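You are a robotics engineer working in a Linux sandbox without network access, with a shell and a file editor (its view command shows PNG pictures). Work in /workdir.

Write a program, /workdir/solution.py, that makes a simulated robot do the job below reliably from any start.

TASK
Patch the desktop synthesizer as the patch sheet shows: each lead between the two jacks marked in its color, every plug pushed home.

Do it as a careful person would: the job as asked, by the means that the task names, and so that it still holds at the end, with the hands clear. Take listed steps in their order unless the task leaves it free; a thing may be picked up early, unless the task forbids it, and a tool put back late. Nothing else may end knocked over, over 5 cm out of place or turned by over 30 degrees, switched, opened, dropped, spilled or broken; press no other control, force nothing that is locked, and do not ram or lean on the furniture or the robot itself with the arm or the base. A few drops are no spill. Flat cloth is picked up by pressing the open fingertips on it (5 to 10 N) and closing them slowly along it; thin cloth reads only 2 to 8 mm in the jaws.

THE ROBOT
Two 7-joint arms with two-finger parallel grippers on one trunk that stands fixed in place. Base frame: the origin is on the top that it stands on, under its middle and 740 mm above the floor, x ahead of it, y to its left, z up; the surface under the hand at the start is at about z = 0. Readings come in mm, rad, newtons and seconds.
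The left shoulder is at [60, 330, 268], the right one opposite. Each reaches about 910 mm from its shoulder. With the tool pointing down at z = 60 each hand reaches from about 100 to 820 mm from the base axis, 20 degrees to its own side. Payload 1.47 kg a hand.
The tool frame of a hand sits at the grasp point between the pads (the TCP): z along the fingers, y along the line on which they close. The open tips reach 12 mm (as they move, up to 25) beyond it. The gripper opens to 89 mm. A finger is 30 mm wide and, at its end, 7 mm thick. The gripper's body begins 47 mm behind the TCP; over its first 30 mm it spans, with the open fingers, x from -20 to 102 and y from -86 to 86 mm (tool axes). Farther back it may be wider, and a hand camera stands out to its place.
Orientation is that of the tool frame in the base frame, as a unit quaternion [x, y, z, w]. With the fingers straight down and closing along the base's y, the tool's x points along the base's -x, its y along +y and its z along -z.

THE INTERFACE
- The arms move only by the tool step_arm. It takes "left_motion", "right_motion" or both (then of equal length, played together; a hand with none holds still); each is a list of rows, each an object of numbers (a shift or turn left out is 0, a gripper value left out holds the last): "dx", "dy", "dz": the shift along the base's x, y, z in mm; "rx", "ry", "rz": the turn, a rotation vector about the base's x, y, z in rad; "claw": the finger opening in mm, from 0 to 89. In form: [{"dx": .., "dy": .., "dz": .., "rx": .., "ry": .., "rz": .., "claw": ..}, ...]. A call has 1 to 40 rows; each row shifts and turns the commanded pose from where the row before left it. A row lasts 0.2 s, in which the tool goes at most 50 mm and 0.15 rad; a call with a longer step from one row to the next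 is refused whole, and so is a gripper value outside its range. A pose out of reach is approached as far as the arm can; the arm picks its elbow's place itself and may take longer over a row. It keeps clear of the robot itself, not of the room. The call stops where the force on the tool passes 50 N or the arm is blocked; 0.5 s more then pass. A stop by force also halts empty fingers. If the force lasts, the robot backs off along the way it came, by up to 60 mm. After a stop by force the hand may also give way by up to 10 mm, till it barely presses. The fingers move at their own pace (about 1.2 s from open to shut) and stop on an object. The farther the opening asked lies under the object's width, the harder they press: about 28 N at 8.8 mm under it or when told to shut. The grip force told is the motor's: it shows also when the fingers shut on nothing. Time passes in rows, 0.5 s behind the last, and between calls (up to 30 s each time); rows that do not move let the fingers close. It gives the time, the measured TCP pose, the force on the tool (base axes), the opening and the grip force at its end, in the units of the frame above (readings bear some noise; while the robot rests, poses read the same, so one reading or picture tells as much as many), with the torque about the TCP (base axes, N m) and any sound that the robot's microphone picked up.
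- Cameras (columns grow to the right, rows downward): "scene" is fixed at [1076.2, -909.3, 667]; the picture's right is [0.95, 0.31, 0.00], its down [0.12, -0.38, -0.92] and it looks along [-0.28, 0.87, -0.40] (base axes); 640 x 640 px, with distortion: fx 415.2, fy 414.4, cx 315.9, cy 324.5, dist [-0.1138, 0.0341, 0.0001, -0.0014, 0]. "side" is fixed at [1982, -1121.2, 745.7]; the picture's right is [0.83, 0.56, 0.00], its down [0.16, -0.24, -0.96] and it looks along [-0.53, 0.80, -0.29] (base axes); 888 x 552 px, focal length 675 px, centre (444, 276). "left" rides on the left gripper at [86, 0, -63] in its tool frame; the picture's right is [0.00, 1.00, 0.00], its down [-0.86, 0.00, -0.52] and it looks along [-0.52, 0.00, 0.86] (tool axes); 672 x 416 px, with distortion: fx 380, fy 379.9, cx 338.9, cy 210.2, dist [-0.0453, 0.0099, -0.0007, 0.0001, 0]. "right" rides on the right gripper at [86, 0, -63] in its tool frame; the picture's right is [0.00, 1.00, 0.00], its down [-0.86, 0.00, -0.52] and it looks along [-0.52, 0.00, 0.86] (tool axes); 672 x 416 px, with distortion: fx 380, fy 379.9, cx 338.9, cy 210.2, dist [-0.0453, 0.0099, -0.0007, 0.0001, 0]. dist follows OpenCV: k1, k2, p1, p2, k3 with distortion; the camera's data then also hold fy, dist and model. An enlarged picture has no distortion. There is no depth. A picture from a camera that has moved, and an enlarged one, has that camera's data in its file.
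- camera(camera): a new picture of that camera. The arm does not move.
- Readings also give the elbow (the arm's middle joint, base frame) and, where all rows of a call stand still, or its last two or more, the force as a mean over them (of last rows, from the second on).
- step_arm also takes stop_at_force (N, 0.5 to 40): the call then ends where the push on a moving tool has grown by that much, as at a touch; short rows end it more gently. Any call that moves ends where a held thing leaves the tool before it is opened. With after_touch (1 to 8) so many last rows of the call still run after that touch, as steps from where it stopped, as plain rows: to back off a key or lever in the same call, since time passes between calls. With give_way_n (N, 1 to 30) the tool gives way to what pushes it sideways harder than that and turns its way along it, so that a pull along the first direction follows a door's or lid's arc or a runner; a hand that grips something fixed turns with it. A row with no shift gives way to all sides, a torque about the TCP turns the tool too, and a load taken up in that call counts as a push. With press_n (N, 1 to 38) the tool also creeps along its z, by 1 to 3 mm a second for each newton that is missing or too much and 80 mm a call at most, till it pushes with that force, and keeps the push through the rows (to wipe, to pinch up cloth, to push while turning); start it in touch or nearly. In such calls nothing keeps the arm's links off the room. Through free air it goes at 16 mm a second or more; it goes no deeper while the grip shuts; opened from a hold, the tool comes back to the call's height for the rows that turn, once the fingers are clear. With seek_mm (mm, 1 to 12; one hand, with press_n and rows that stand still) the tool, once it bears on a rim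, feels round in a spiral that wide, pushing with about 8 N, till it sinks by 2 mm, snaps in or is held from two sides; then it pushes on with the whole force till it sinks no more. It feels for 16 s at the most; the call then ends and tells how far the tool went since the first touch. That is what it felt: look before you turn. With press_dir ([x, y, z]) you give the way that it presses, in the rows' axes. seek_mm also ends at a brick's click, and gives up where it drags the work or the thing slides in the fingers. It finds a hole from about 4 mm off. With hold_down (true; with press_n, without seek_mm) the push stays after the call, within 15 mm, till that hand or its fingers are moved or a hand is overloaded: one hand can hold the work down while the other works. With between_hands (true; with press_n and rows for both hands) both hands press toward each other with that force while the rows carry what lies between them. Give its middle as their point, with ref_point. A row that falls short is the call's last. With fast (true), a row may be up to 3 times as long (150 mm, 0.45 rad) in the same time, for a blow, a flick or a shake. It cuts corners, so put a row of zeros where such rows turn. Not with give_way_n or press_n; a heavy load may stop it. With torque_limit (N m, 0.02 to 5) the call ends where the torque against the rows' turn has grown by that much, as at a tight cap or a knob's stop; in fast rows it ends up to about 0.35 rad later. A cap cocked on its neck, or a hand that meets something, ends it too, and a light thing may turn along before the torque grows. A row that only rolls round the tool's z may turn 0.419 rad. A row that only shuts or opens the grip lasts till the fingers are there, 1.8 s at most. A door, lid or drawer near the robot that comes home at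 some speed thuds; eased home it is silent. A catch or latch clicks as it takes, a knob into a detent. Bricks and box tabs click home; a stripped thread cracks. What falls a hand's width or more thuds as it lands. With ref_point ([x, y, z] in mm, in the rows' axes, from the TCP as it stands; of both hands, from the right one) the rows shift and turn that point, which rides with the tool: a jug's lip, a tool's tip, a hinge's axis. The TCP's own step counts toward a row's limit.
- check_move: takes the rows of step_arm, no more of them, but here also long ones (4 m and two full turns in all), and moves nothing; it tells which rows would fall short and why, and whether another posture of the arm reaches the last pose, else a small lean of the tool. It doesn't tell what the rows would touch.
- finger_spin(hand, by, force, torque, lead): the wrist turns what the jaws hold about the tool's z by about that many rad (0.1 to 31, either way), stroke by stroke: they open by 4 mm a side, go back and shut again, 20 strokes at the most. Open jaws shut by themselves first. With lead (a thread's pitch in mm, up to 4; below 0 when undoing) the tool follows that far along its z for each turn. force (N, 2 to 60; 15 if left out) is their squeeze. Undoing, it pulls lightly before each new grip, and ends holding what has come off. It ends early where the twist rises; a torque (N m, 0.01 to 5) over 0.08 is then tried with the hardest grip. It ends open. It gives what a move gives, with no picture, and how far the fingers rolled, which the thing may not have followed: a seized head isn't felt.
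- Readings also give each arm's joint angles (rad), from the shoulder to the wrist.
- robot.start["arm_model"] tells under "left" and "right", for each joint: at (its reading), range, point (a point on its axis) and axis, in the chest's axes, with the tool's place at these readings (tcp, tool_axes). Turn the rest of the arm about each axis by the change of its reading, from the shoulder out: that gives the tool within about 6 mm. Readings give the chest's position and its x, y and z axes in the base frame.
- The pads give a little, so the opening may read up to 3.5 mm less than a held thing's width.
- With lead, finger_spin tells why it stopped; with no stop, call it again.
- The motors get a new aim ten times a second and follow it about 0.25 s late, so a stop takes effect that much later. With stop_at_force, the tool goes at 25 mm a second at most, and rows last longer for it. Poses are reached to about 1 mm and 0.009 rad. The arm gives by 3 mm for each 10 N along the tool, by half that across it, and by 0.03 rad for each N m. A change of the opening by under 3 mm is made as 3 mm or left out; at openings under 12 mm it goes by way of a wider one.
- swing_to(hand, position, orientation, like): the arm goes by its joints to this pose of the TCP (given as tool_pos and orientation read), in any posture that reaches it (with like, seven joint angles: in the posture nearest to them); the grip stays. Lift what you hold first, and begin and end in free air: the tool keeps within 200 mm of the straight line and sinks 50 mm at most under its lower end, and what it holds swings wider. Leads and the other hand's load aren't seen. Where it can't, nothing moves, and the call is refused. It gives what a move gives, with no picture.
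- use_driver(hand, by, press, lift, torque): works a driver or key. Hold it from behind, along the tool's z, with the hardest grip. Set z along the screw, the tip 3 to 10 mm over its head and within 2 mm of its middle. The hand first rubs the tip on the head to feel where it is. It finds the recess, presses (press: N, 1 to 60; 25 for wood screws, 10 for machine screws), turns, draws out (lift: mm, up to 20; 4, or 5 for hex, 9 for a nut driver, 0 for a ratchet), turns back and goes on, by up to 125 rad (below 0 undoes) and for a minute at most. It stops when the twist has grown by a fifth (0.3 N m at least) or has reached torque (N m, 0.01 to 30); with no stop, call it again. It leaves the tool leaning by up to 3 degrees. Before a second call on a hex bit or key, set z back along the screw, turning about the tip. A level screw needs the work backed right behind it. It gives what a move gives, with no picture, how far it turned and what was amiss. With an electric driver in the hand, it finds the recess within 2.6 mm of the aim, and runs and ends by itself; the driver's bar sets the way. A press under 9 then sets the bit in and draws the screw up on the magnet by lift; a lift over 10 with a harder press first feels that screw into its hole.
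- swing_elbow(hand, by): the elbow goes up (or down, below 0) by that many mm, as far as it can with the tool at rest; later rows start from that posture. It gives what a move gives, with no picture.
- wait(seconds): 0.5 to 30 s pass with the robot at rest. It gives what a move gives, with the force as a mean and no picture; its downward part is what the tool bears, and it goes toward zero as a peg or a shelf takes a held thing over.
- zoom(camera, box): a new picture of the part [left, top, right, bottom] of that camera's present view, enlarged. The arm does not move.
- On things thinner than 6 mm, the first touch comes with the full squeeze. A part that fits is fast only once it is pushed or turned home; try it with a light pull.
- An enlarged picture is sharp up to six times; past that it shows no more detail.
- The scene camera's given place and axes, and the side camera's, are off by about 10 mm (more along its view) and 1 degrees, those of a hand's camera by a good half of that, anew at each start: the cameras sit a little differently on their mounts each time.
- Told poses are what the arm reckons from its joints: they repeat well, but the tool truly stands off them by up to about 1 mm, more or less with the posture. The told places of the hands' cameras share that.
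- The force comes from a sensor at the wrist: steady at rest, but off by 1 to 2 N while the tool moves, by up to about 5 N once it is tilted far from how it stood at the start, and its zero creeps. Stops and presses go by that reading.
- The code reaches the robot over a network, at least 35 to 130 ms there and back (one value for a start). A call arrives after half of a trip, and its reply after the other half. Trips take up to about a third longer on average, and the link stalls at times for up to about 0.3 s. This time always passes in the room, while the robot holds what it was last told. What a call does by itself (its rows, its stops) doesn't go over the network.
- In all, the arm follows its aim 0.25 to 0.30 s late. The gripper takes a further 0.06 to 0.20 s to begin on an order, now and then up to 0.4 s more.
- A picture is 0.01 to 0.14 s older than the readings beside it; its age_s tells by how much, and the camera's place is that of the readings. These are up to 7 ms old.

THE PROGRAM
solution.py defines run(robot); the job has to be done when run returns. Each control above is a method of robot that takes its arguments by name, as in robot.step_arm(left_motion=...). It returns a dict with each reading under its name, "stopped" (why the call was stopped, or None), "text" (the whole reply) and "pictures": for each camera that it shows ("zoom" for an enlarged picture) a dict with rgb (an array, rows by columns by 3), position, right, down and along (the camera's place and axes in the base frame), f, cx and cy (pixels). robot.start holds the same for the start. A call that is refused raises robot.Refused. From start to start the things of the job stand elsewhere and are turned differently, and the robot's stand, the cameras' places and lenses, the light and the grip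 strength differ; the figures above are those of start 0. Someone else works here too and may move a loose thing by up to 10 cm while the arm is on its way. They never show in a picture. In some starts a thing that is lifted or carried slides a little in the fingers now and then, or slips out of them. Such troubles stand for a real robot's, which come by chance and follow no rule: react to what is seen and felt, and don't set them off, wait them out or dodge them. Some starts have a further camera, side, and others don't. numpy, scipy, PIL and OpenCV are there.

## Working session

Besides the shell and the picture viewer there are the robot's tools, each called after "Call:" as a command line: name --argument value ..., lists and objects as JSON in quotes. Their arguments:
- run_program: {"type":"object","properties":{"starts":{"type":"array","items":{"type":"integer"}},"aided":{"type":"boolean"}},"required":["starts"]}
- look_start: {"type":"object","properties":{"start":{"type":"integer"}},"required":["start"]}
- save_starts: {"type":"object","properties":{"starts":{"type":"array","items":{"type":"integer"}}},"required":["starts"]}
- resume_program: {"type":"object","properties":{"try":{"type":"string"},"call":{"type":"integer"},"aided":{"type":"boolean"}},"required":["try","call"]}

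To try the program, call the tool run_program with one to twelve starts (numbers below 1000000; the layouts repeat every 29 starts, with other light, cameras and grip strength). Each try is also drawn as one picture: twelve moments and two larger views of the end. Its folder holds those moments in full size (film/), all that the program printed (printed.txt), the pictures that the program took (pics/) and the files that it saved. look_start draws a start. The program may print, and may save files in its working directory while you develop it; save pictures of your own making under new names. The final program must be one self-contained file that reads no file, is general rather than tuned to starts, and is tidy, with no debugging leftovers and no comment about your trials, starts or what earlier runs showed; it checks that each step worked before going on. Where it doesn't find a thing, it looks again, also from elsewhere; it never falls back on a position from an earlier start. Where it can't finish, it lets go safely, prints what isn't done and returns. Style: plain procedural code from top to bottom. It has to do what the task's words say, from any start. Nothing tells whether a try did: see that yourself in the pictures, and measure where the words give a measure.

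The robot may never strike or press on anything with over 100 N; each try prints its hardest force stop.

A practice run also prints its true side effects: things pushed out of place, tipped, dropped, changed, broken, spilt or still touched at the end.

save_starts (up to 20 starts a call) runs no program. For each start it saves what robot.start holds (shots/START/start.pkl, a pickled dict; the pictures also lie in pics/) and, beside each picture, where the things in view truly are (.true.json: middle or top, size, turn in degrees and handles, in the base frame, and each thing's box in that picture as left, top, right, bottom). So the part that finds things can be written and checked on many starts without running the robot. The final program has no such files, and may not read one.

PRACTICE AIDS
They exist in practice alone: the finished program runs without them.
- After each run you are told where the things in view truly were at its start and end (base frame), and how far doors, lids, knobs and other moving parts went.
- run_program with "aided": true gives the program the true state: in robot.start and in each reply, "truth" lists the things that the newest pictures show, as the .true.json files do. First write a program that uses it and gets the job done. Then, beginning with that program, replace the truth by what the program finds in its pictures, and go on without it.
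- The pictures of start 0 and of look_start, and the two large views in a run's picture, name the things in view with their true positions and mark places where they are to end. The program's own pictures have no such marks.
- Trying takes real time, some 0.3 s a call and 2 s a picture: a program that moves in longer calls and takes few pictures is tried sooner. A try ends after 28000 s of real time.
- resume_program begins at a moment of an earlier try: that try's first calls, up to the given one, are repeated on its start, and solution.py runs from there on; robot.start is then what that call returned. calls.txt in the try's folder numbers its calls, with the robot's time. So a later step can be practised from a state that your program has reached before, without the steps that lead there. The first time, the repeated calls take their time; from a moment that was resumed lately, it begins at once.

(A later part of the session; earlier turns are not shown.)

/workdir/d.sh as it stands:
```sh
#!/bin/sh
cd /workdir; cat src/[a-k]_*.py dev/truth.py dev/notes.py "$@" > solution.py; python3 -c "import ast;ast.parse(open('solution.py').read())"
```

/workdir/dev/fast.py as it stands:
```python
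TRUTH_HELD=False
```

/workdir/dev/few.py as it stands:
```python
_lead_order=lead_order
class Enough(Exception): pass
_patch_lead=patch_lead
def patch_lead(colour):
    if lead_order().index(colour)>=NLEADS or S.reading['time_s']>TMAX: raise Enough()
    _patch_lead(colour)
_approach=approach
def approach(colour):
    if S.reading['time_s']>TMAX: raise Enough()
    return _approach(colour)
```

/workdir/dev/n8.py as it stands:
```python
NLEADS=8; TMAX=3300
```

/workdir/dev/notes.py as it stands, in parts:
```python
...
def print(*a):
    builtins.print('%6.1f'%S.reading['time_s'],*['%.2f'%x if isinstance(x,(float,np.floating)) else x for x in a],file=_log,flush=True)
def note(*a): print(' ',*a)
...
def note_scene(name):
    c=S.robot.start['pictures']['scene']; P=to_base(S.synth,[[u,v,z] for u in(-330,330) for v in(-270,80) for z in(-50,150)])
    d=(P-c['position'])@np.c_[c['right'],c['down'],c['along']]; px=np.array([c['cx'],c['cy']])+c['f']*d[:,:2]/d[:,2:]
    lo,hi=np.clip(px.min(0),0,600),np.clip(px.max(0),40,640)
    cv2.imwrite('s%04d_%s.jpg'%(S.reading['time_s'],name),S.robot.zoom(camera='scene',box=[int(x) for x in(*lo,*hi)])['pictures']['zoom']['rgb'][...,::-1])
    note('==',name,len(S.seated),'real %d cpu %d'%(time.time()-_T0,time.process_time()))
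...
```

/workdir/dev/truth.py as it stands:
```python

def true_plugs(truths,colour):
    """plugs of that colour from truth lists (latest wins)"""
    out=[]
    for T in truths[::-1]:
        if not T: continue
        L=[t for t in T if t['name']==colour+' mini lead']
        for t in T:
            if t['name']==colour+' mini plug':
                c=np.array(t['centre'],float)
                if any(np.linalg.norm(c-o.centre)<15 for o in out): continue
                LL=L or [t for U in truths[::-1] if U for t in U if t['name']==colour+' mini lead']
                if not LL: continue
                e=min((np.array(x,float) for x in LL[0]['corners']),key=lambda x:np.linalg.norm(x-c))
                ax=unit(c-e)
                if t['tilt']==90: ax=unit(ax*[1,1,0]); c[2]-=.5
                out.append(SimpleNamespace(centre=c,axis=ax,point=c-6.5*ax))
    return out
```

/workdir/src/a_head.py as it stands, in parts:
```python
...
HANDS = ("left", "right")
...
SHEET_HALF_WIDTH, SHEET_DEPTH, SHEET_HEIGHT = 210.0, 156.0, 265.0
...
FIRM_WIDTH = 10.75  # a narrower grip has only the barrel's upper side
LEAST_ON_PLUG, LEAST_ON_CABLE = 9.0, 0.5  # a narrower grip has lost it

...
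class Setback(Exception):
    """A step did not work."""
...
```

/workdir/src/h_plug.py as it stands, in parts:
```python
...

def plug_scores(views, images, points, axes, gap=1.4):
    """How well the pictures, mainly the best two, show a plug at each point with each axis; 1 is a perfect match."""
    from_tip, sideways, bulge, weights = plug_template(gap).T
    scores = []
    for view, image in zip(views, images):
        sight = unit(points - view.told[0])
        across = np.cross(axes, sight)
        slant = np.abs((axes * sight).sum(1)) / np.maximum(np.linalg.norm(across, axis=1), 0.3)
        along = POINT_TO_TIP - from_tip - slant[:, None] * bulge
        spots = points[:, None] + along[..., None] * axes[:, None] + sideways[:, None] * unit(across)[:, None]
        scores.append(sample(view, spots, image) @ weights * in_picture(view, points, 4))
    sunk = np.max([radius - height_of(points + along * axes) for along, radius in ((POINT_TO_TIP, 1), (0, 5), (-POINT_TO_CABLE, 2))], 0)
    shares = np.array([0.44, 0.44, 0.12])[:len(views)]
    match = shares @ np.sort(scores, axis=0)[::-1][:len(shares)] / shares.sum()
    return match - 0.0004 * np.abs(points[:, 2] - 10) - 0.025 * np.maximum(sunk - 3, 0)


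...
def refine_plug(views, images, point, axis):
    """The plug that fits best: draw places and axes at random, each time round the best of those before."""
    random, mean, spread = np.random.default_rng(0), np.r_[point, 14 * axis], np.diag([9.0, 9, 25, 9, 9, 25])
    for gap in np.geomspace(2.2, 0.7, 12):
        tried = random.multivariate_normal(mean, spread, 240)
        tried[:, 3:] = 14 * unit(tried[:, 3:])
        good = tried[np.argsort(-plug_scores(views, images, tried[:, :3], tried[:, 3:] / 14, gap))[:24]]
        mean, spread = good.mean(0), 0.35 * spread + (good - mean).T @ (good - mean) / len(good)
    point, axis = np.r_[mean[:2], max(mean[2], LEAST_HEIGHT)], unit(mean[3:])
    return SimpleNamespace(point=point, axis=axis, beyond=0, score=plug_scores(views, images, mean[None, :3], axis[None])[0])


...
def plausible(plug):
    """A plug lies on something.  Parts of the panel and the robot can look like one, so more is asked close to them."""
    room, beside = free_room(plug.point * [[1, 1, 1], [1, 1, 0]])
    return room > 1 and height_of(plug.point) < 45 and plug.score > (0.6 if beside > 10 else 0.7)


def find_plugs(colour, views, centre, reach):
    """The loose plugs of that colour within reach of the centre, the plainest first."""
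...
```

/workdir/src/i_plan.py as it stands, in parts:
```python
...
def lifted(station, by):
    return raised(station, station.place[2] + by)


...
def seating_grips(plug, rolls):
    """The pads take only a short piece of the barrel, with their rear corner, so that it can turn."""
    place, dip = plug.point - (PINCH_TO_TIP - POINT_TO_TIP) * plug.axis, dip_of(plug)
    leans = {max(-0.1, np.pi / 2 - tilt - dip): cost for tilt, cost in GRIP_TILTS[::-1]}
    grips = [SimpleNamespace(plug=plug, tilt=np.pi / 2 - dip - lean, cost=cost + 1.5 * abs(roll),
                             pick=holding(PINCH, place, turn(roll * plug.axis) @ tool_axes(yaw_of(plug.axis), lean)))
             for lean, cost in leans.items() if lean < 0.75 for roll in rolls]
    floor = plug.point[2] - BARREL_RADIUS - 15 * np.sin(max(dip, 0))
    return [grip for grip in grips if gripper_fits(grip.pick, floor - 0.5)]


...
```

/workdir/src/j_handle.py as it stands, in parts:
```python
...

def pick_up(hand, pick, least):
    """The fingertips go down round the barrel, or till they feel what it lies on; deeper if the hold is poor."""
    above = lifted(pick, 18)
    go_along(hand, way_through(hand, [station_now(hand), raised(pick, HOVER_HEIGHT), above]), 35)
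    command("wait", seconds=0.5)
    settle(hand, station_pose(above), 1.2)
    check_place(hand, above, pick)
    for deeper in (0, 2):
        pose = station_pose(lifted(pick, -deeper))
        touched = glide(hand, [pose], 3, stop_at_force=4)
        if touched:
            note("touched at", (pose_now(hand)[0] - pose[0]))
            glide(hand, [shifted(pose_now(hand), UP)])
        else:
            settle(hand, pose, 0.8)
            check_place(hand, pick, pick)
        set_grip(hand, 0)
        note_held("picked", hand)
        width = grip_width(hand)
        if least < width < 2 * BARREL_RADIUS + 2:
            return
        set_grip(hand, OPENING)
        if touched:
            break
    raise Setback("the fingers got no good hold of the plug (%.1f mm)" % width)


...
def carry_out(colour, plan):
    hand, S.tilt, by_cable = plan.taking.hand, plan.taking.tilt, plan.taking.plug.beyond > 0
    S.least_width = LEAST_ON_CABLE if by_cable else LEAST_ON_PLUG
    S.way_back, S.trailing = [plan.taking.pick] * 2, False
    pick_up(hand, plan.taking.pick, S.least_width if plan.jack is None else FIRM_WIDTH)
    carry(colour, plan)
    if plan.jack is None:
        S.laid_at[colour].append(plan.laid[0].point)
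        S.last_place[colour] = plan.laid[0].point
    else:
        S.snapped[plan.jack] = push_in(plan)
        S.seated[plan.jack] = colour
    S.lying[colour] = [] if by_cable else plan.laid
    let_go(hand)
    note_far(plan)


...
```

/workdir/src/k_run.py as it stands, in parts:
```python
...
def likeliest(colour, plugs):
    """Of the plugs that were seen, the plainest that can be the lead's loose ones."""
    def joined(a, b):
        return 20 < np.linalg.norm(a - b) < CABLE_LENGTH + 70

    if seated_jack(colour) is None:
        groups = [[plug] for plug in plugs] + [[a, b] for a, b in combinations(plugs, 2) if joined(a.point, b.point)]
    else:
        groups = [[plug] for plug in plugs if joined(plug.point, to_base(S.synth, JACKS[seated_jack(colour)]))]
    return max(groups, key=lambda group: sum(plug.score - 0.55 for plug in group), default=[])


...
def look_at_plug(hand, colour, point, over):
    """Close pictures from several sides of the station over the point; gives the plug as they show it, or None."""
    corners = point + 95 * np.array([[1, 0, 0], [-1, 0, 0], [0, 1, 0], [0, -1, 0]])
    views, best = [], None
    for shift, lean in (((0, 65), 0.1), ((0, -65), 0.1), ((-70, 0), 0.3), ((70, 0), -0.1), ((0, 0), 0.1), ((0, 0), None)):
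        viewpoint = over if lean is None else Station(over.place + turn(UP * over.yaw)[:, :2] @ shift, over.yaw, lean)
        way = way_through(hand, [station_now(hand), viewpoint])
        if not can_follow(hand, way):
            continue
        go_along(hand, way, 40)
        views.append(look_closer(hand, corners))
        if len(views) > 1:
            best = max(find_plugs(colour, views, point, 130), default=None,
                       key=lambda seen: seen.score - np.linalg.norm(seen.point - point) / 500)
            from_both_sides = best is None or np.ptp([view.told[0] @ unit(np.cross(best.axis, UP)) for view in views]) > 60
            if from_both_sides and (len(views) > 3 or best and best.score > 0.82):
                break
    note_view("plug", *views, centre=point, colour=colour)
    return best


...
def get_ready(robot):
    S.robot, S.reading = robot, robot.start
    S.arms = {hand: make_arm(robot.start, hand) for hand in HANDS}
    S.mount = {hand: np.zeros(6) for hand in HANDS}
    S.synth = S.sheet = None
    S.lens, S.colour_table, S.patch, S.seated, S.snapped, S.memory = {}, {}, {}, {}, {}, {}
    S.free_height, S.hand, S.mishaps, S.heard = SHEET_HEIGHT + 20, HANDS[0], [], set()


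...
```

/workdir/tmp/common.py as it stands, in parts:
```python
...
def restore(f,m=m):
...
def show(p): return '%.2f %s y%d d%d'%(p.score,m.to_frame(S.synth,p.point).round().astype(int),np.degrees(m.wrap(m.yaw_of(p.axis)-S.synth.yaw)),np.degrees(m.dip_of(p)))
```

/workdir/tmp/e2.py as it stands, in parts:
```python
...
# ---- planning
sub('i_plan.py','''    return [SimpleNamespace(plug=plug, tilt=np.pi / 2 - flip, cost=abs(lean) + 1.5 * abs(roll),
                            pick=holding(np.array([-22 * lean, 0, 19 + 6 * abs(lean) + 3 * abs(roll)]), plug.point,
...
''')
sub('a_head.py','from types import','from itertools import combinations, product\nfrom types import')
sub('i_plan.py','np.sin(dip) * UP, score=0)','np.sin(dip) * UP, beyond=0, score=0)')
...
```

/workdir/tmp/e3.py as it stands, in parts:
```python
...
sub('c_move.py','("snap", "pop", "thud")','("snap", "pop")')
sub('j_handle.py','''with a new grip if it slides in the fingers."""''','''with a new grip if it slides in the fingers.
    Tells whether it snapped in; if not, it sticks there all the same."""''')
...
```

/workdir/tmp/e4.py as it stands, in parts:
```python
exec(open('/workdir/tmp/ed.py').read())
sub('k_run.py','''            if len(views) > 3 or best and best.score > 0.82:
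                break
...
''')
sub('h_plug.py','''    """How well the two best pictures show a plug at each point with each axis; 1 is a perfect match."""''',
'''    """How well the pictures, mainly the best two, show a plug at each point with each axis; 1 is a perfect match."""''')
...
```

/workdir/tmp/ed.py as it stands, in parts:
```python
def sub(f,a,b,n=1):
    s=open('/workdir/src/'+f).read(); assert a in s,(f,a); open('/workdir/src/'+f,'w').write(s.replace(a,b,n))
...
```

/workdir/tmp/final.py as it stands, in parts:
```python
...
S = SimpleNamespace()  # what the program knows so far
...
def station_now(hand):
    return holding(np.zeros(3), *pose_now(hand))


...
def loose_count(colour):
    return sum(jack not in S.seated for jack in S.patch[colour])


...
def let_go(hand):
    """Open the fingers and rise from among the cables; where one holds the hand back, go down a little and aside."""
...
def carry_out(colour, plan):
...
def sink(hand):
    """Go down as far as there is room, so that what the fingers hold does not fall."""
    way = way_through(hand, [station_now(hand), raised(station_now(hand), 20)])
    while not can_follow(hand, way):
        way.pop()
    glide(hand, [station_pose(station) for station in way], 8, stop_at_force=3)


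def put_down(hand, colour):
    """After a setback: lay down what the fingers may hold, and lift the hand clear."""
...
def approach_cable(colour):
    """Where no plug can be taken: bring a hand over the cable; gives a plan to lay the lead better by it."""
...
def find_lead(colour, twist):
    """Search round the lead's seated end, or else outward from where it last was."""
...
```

```bash
cd /workdir; cat > dev/b300.py <<'EOF'
TMAX=9999
def one(colour,cable):
    try:
        S.trying=None
        if not S.lying[colour]: find_lead(colour,0)
        carry_out(colour,(None if cable else approach(colour)) or approach_cable(colour)); note_scene(colour+'_cable'*cable)
    except Setback as e:
        print('!',colour,e); note_scene('fail_'+colour); put_down(S.hand,colour)
def body(robot):
    hand=S.hand; S.least_width=9; S.colour='purple'
    sink(hand); note('sunk to',station_now(hand).place); let_go(hand); note_scene('down'); S.last_place['purple']=station_now(hand).place; S.lying['purple']=[]
    for colour in ('purple','white'):
        one(colour,True)
        for k in range(3):
            if loose_count(colour)==2: one(colour,False)
        if loose_count(colour)==1: one(colour,True)
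        if colour=='white': one(colour,True)
        patch_lead(colour)
EOF
python3 tmp/mkres.py runs/031_start300/views/1426_plug.pkl dev/b300.py && ./d.sh dev/n8.py dev/few.py dev/fast.py dev/res.py
```

```text
341744
```

Call:
resume_program --try "031_start300" --call 829 --aided true

```text
start 300: the program ran to its end; ended at 3079 s after 1009 calls; force stops 0; side effects: none; picture: runs/033_start300/film.png
truly, at the start (base frame, mm): red mini lead middle [481.0, -289.0, 11.0]; red mini plug middle [634.0, -287.0, 14.0], turned -92.0 degrees; red mini plug middle [327.0, -290.0, 14.0], turned 88.0 degrees; orange mini lead middle [481.0, -353.0, 11.0]; orange mini plug middle [635.0, -351.0, 14.0], turned -92.0 degrees; orange mini plug middle [328.0, -354.0, 14.0], turned 88.0 degrees; yellow mini lead middle [485.0, 334.0, 11.0]; yellow mini plug middle [638.0, 334.0, 14.0], turned -92.0 degrees; yellow mini plug middle [332.0, 334.0, 14.0], turned 88.0 degrees; green mini lead middle [481.0, -321.0, 11.0]; green mini plug middle [635.0, -319.0, 14.0], turned -92.0 degrees; green mini plug middle [328.0, -322.0, 14.0], turned 88.0 degrees; blue mini lead middle [485.0, 398.0, 11.0]; blue mini plug middle [638.0, 398.0, 14.0], turned -92.0 degrees; blue mini plug middle [332.0, 398.0, 14.0], turned 88.0 degrees; purple mini lead middle [481.0, -257.0, 11.0]
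truly, at the end (base frame, mm): red mini lead middle [478.0, -102.0, 91.0]; red mini plug middle [517.0, -162.0, 57.0], turned 73.0 degrees; red mini plug middle [447.0, -116.0, 57.0], turned -68.0 degrees; orange mini lead middle [473.0, -119.0, 127.0]; orange mini plug middle [441.0, -62.0, 57.0], turned -63.0 degrees; orange mini plug middle [511.0, -108.0, 57.0], turned 142.0 degrees; yellow mini lead middle [438.0, -70.0, 121.0]; yellow mini plug middle [434.0, -9.0, 58.0], turned 70.0 degrees; yellow mini plug middle [476.0, -90.0, 57.0], turned -138.0 degrees; green mini lead middle [459.0, -22.0, 135.0]; green mini plug middle [504.0, -54.0, 57.0], turned 178.0 degrees; green mini plug middle [427.0, 45.0, 57.0], turned -69.0 degrees; blue mini lead middle [485.0, 398.0, 11.0]; blue mini plug middle [639.0, 398.0, 14.0], turned -91.0 degrees; blue mini plug middle [331.0, 398.0, 14.0], turned 89.0 degrees; purple mini lead middle [485.0, 101.0, 116.0]
```

```bash
cd /workdir; grep -v "arc \|  press\|rock\|sideways\|hole off\|touch \|pin \|from \|caught" runs/033_start300/log.txt | sed -E 's/ +/ /g; s/\[ /[/g' | cut -c1-170
```

```text
1488.3 sunk to [620.2 -106.7 19.1]
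1500.0 == down 10 real 36 cpu 0
1515.0 found purple 0.73 [-277 -188 -40] y-48 d-26 0.64 [-155 -139 -38] y-81 d-31
1537.3 found purple 0.73 [-277 -188 -40] y-48 d-26 0.71 [-155 -138 -42] y-78 d-24
1556.3 found purple 0.74 [-276 -188 -44] y-54 d0 0.72 [-155 -138 -44] y-81 d0
1585.0 holds 40 [-297. -157. -44.] 70 [-311. -127. -44.] 102 [-309. -97. -44.] 126 [-248. -81. -44.] 134 [-281. -83. -44.]
1585.0 plan cable purple 134.00 move right 6.96 roll 0.0 [array([-341., 99.])]
1635.5 touched at [0.4 -0.1 8.4]
1637.8 picked F [-0.8 -0.3 0.2] w2.8
1667.9 == purple_cable 10 real 230 cpu 56
1681.4 found purple 0.70 [-305 23 -36] y-52 d-12 0.65 [-271 -71 -40] y56 d25
1700.6 found purple 0.65 [-271 -71 -40] y56 d25 0.75 [-303 22 -38] y-51 d0
1719.4 found purple 0.75 [-303 22 -38] y-51 d0 0.76 [-271 -70 -41] y53 d22
1719.4 plan purple r j12 3.0 t55 r0 yaw 40 H 345 rest [-170 -164 -41] -150
1733.3 seen 0.93 [-271.6 -70.3 -42.8] yaw 51 dip 6 off 1 
1733.3 then r j12 3.3 t55 r0 yaw 40 H 345 rest [-170 -164 -41] -150
1742.7 touched at [0.4 -0.2 4.8]
1745.0 picked F [0.6 0.4 0.2] w10.5
1746.2 ! purple the fingers got no good hold of the plug (10.5 mm)
1746.2 == fail_purple 10 real 301 cpu 69
1774.4 found purple 0.69 [-305 22 -35] y-52 d-7 0.65 [-271 -71 -40] y56 d23
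1790.8 found purple 0.65 [-271 -71 -40] y56 d23 0.75 [-303 22 -36] y-52 d-1
1807.3 found purple 0.75 [-303 22 -36] y-52 d-1 0.74 [-272 -70 -43] y52 d11
1807.3 plan purple r j12 3.1 t55 r0 yaw 40 H 345 rest [-170 -164 -41] -150
1820.5 seen 0.93 [-271.5 -70.3 -43.2] yaw 51 dip 7 off 0 
1820.5 then r j12 3.2 t55 r0 yaw 40 H 345 rest [-170 -164 -41] -150
1829.6 touched at [0.2 0.4 5.2]
1831.9 picked F [1. 0.5 1.6] w8.8
1833.0 ! purple the fingers got no good hold of the plug (8.8 mm)
1833.0 == fail_purple 10 real 377 cpu 81
1861.1 found purple 0.69 [-305 22 -35] y-52 d-8 0.63 [-272 -71 -44] y57 d11
1879.2 found purple 0.63 [-272 -71 -44] y57 d11 0.74 [-304 22 -36] y-52 d0
1895.9 found purple 0.77 [-305 22 -35] y-55 d-9 0.73 [-272 -70 -44] y53 d2
1895.9 plan purple r j12 3.3 t55 r0 yaw 40 H 345 rest [-170 -164 -41] -150
1908.0 seen 0.93 [-271.6 -70.2 -43. ] yaw 54 dip 6 off 1 
1908.0 then r j12 3.2 t55 r0 yaw 40 H 345 rest [-170 -164 -41] -150
1916.8 touched at [0.5 -0.4 5.1]
1919.1 picked F [0.9 0.6 1.9] w8.8
1920.2 ! purple the fingers got no good hold of the plug (8.8 mm)
1920.2 == fail_purple 10 real 451 cpu 91
1949.6 found purple 0.68 [-309 19 -31] y-54 d-13 0.66 [-273 -71 -43] y55 d-7
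1967.5 found purple 0.66 [-273 -71 -43] y55 d-7 0.82 [-308 21 -39] y-53 d-1
1983.8 found purple 0.82 [-308 21 -39] y-53 d-1 0.72 [-272 -70 -43] y54 d19
1983.8 plan purple r j12 3.0 t55 r0 yaw 40 H 345 rest [-170 -164 -41] -150
1997.8 seen 0.92 [-272.6 -70. -42.6] yaw 57 dip 6 off 0 
1997.8 then r j12 3.4 t55 r0 yaw 40 H 345 rest [-170 -164 -41] -150
2006.9 touched at [0.1 -0. 4.8]
2009.2 picked F [0.9 0.6 1.9] w8.8
2010.4 The purple lead: the fingers got no good hold of the plug (8.8 mm)
2010.4 == fail_purple 10 real 532 cpu 103
2061.2 found purple 0.69 [-312 21 -36] y-51 d-9 0.63 [-273 -70 -42] y61 d17
2077.2 found purple 0.78 [-311 21 -35] y-53 d-7 0.75 [-273 -70 -43] y59 d19
2077.2 plan purple r j12 3.1 t55 r0 yaw 40 H 345 rest [-170 -164 -41] -150
2089.8 seen 0.92 [-273. -69.7 -43. ] yaw 59 dip 6 off 0 
2089.8 plan purple r j12 4.1 t66 r0 yaw 0 H 345 rest [-170 -164 -41] -150
2093.0 then r j12 4.1 t66 r0 yaw 40 H 345 rest [-170 -164 -41] -150
2099.3 touched at [0.4 0. 4.6]
2101.6 picked F [0.6 0.9 4.6] w0.0
2103.3 The purple lead: the fingers got no good hold of the plug (0.0 mm)
2103.3 == fail_purple 10 real 614 cpu 112
2152.5 found purple 0.64 [-273 -72 -42] y45 d-24 0.60 [-317 20 -37] y-46 d-8
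2167.9 found purple 0.75 [-316 20 -35] y-48 d-7 0.72 [-273 -71 -41] y59 d19
2178.0 found purple 0.75 [-316 20 -35] y-48 d-7 0.72 [-273 -71 -41] y59 d19
2178.0 plan purple r j12 3.2 t55 r16 yaw 40 H 345 rest [-170 -164 -41] -150
2192.8 seen 0.93 [-273. -70.7 -43.1] yaw 60 dip 5 off 2 
2192.8 plan purple r j12 4.2 t66 r0 yaw 0 H 345 rest [-170 -164 -41] -150
2205.5 seen 0.95 [-315.9 19.8 -36.3] yaw -47 dip 0 off 1 
2205.5 then r j12 3.4 t55 r0 yaw 40 H 345 rest [-170 -164 -41] -150
2215.8 picked F [1. -0.6 0.4] w11.2
2306.9 == purple 11 real 910 cpu 122
2306.9 plan purple r j13 0.8 t55 r0 yaw 20 H 215 
2327.3 The purple lead: the purple plug is not where it was
2327.3 == fail_purple 11 real 926 cpu 122
2368.6 found purple
2386.9 found purple 0.71 [-2 -127 -44] y108 d0
2407.6 found purple 0.71 [-2 -127 -44] y108 d0
2407.6 plan purple l j13 2.3 t65 r0 yaw 0 H 215 
2422.3 seen 0.87 [-1.8 -126.3 -43.5] yaw 106 dip -6 off 1 
2422.3 plan purple l j13 2.6 t66 r0 yaw 0 H 215 
2428.7 then l j13 2.5 t66 r0 yaw 0 H 215 
2436.1 picked F [-0.2 1.4 0.6] w11.5
2508.5 == purple 12 real 1210 cpu 131
2537.2 holds 40 [277. 24. -44.] 46 [252. -181. -44.] 64 [-21. 69. 6.] 72 [275. -8. -44.] 78 [257. -150. -44.] 104 [270. -39. -44.] 110 [261. -118. -44.] 136 [267. -71. -4
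2537.2 plan cable white 64.00 move left 3.81 roll 0.0 [array([-33., -137.])]
2583.4 touched at [0.3 -0.1 3.8]
2585.5 picked F [-0.7 -0. 0.2] w0.0
2587.2 ! white the fingers got no good hold of the plug (0.0 mm)
2587.2 == fail_white 12 real 1302 cpu 167
2607.3 found white 0.75 [249 -227 -39] y-96 d0
2625.6 found white 0.75 [249 -227 -39] y-96 d0 0.72 [284 65 -36] y84 d-3
2644.2 found white 0.72 [284 65 -36] y84 d-3 0.76 [249 -226 -39] y-93 d4
2644.2 plan white l j18 1.9 t55 r0 yaw 160 H 345 rest [286 -178 -32] -60
2697.7 seen 0.88 [283.5 65.1 -32.1] yaw 82 dip -4 off 4 
2697.7 then l j18 2.0 t55 r0 yaw 160 H 345 rest [286 -178 -32] -60
2712.4 picked F [0.6 1.4 -0.2] w11.2
2796.6 == white 13 real 1584 cpu 188
2819.5 holds 40 [299. -151. -42.] 70 [286. -117. -33.] 102 [275. -92. -16.] 134 [262. -71. 3.] 166 [250. -50. 25.]
2819.5 plan cable white 40.00 move left 1.94 roll 0.0 [array([40., -157.])]
2836.0 touched at [0.2 0.3 6.1]
2838.3 picked F [0. -0.7 0.1] w11.2
2870.2 == white_cable 13 real 1702 cpu 196
2881.8 found white 0.86 [78 -132 -44] y-164 d6
2912.5 holds 46 [122. -120. -44.] 78 [150. -107. -40.]
2912.5 plan cable white 46.00 move left 2.12 roll 0.0 [array([286., -178.])]
2929.5 picked F [-0.8 -0. -0.2] w2.4
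2956.7 == white_cable 13 real 1810 cpu 203
2970.6 found white 0.73 [290 -192 -37] y-64 d21
2988.5 found white 0.77 [294 -193 -39] y-80 d-6
2988.5 plan white l j15 2.4 t66 r0 yaw -100 H 211 
3001.4 seen 0.92 [288.8 -192.7 -31.7] yaw -68 dip 12 off 8 
3001.4 then l j15 1.2 t54 r0 yaw -100 H 211 
3009.7 picked F [-0.1 -0.6 0. ] w11.2
3078.4 == white 14 real 2050 cpu 213
```

```bash
cd /workdir; cat > tmp/e5.py <<'EOF'
exec(open('/workdir/tmp/ed.py').read())
sub('h_plug.py','def plug_scores(views, images, points, axes, gap=1.4):','def plug_scores(views, images, points, axes, gap=1.4, third=0.0):')
sub('h_plug.py','''    """How well the pictures, mainly the best two, show a plug at each point with each axis; 1 is a perfect match."""''',
'''    """How well the two best pictures, and with that share a third, show a plug at each point with each axis; at most 1."""''')
sub('h_plug.py','np.array([0.44, 0.44, 0.12])[:len(views)]','np.array([1, 1, third])[:len(views)]')
sub('h_plug.py','tried[:, 3:] / 14, gap))[:24]]','tried[:, 3:] / 14, gap, 0.3))[:24]]')
sub('i_plan.py','''    grips = [SimpleNamespace(plug=plug, tilt=np.pi / 2 - dip - lean, cost=cost + 1.5 * abs(roll),''',
'''    misses = sum(np.linalg.norm(point - plug.point) < 15 for point in S.missed)
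    grips = [SimpleNamespace(plug=plug, tilt=np.pi / 2 - dip - lean, cost=cost + 1.5 * abs(roll) + 2 * misses,''')
sub('j_handle.py','''def pick_up(hand, pick, least):
    """The fingertips go down round the barrel, or till they feel what it lies on; deeper if the hold is poor."""
    above = lifted(pick, 18)
''','''def pick_up(taking, least):
    """The fingertips go down round the barrel, or till they feel what it lies on; deeper if the hold is poor."""
    hand, pick, above = taking.hand, taking.pick, lifted(taking.pick, 18)
''')
sub('j_handle.py','''    raise Setback("the fingers got no good hold''','''    S.missed.append(taking.plug.point)
    raise Setback("the fingers got no good hold''')
sub('j_handle.py','pick_up(hand, plan.taking.pick, S.least','pick_up(plan.taking, S.least')
sub('k_run.py','S.free_height, S.hand, S.mishaps, S.heard = SHEET_HEIGHT + 20, HANDS[0], [], set()','S.free_height, S.hand, S.mishaps, S.missed, S.heard = SHEET_HEIGHT + 20, HANDS[0], [], [], set()')
sub('a_head.py','9.0, 0.5  # a narrower','9.0, 1.0  # a narrower')
EOF
python3 tmp/e5.py; ./b.sh dev/truth.py; cat > tmp/w7.py <<'EOF'
from common import *
for f,c in zip(sys.argv[1::2],sys.argv[2::2]):
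    d=restore(f); print(f[-15:],c,[show(p) for p in m.find_plugs(c,d['views'],d['centre'],290)])
EOF
R=runs/033_start300/views; python3 tmp/w7.py $R/1515_search.pkl purple $R/1681_search.pkl purple $R/1700_search.pkl purple $R/2368_search.pkl purple $R/2386_search.pkl purple $R/2607_search.pkl white $R/2625_search.pkl white $R/2970_search.pkl white runs/032_start300/views/1767_search.pkl purple; python3 sv.py 4 480 runs/033_start300/s1500* runs/033_start300/s1667* runs/033_start300/s1746* runs/033_start300/s2306* runs/033_start300/s2796* runs/033_start300/s2870* runs/033_start300/s2956* runs/033_start300/s3078*
```

```text
1515_search.pkl purple ['0.76 [-277 -187  -41] y-48 d-25', '0.67 [-155 -138  -40] y-82 d-26']
1681_search.pkl purple ['0.74 [-305   22  -36] y-53 d-11', '0.69 [-271  -71  -40] y56 d25']
1700_search.pkl purple ['0.85 [-303   22  -38] y-51 d0', '0.61 [-272  -69  -42] y42 d20']
2368_search.pkl purple ['0.61 [  -2 -127  -44] y108 d5']
2386_search.pkl purple ['0.73 [  -2 -128  -44] y108 d0']
2607_search.pkl white ['0.80 [ 249 -227  -38] y-96 d-1']
2625_search.pkl white ['0.82 [284  65 -36] y84 d-3']
2970_search.pkl white ['0.84 [ 290 -192  -37] y-64 d23']
1767_search.pkl purple ['0.70 [ -63 -163  -44] y160 d-5']
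```

View /workdir/tmp/m.png

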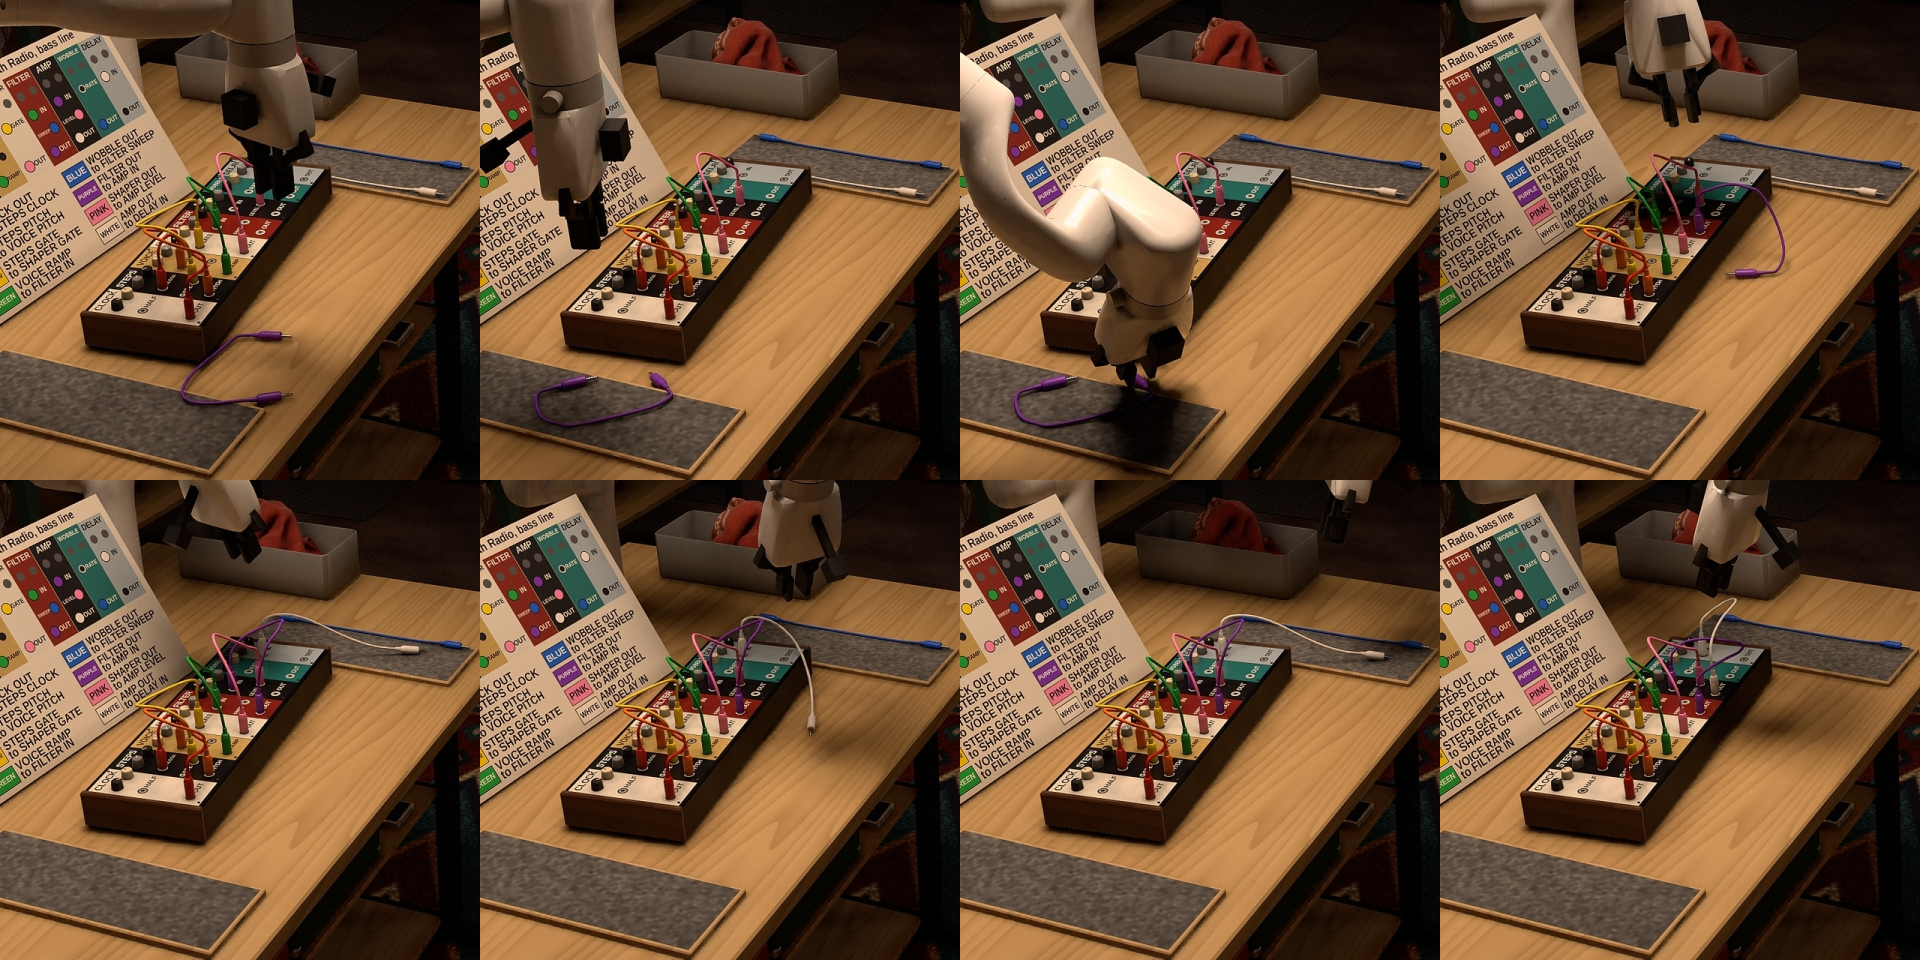

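```bash
cd /workdir; python3 - <<'EOF'
exec(open('/workdir/tmp/ed.py').read())
sub('h_plug.py','(0.6 if beside > 10 else 0.7)','(0.55 if beside > 10 else 0.69)')
sub('k_run.py','plug.score - 0.55 for plug in group','plug.score - 0.5 for plug in group')
sub('k_run.py','''            best = max(find_plugs(colour, views, point, 130), default=None,''','''            best = max([seen for seen in find_plugs(colour, views, point, 130) if seen.score > 0.62], default=None,''')
EOF
echo "NLEADS=8; TMAX=3600" > dev/n8.py; ./d.sh dev/n8.py dev/few.py dev/fast.py; cp -r src tmp/src_034; python3 - <<'EOF'
import ast,builtins
src=open('/workdir/solution.py').read(); t=ast.parse(src)
defined=set(dir(builtins))
for n in ast.walk(t):
    if isinstance(n,(ast.FunctionDef,ast.ClassDef)): defined.add(n.name)
    elif isinstance(n,ast.Name) and isinstance(n.ctx,ast.Store): defined.add(n.id)
    elif isinstance(n,ast.arg): defined.add(n.arg)
    elif isinstance(n,ast.alias): defined.add((n.asname or n.name).split('.')[0])
    elif isinstance(n,ast.ExceptHandler) and n.name: defined.add(n.name)
print({n.id for n in ast.walk(t) if isinstance(n,ast.Name) and n.id not in defined})
EOF
```

```text
set()
```

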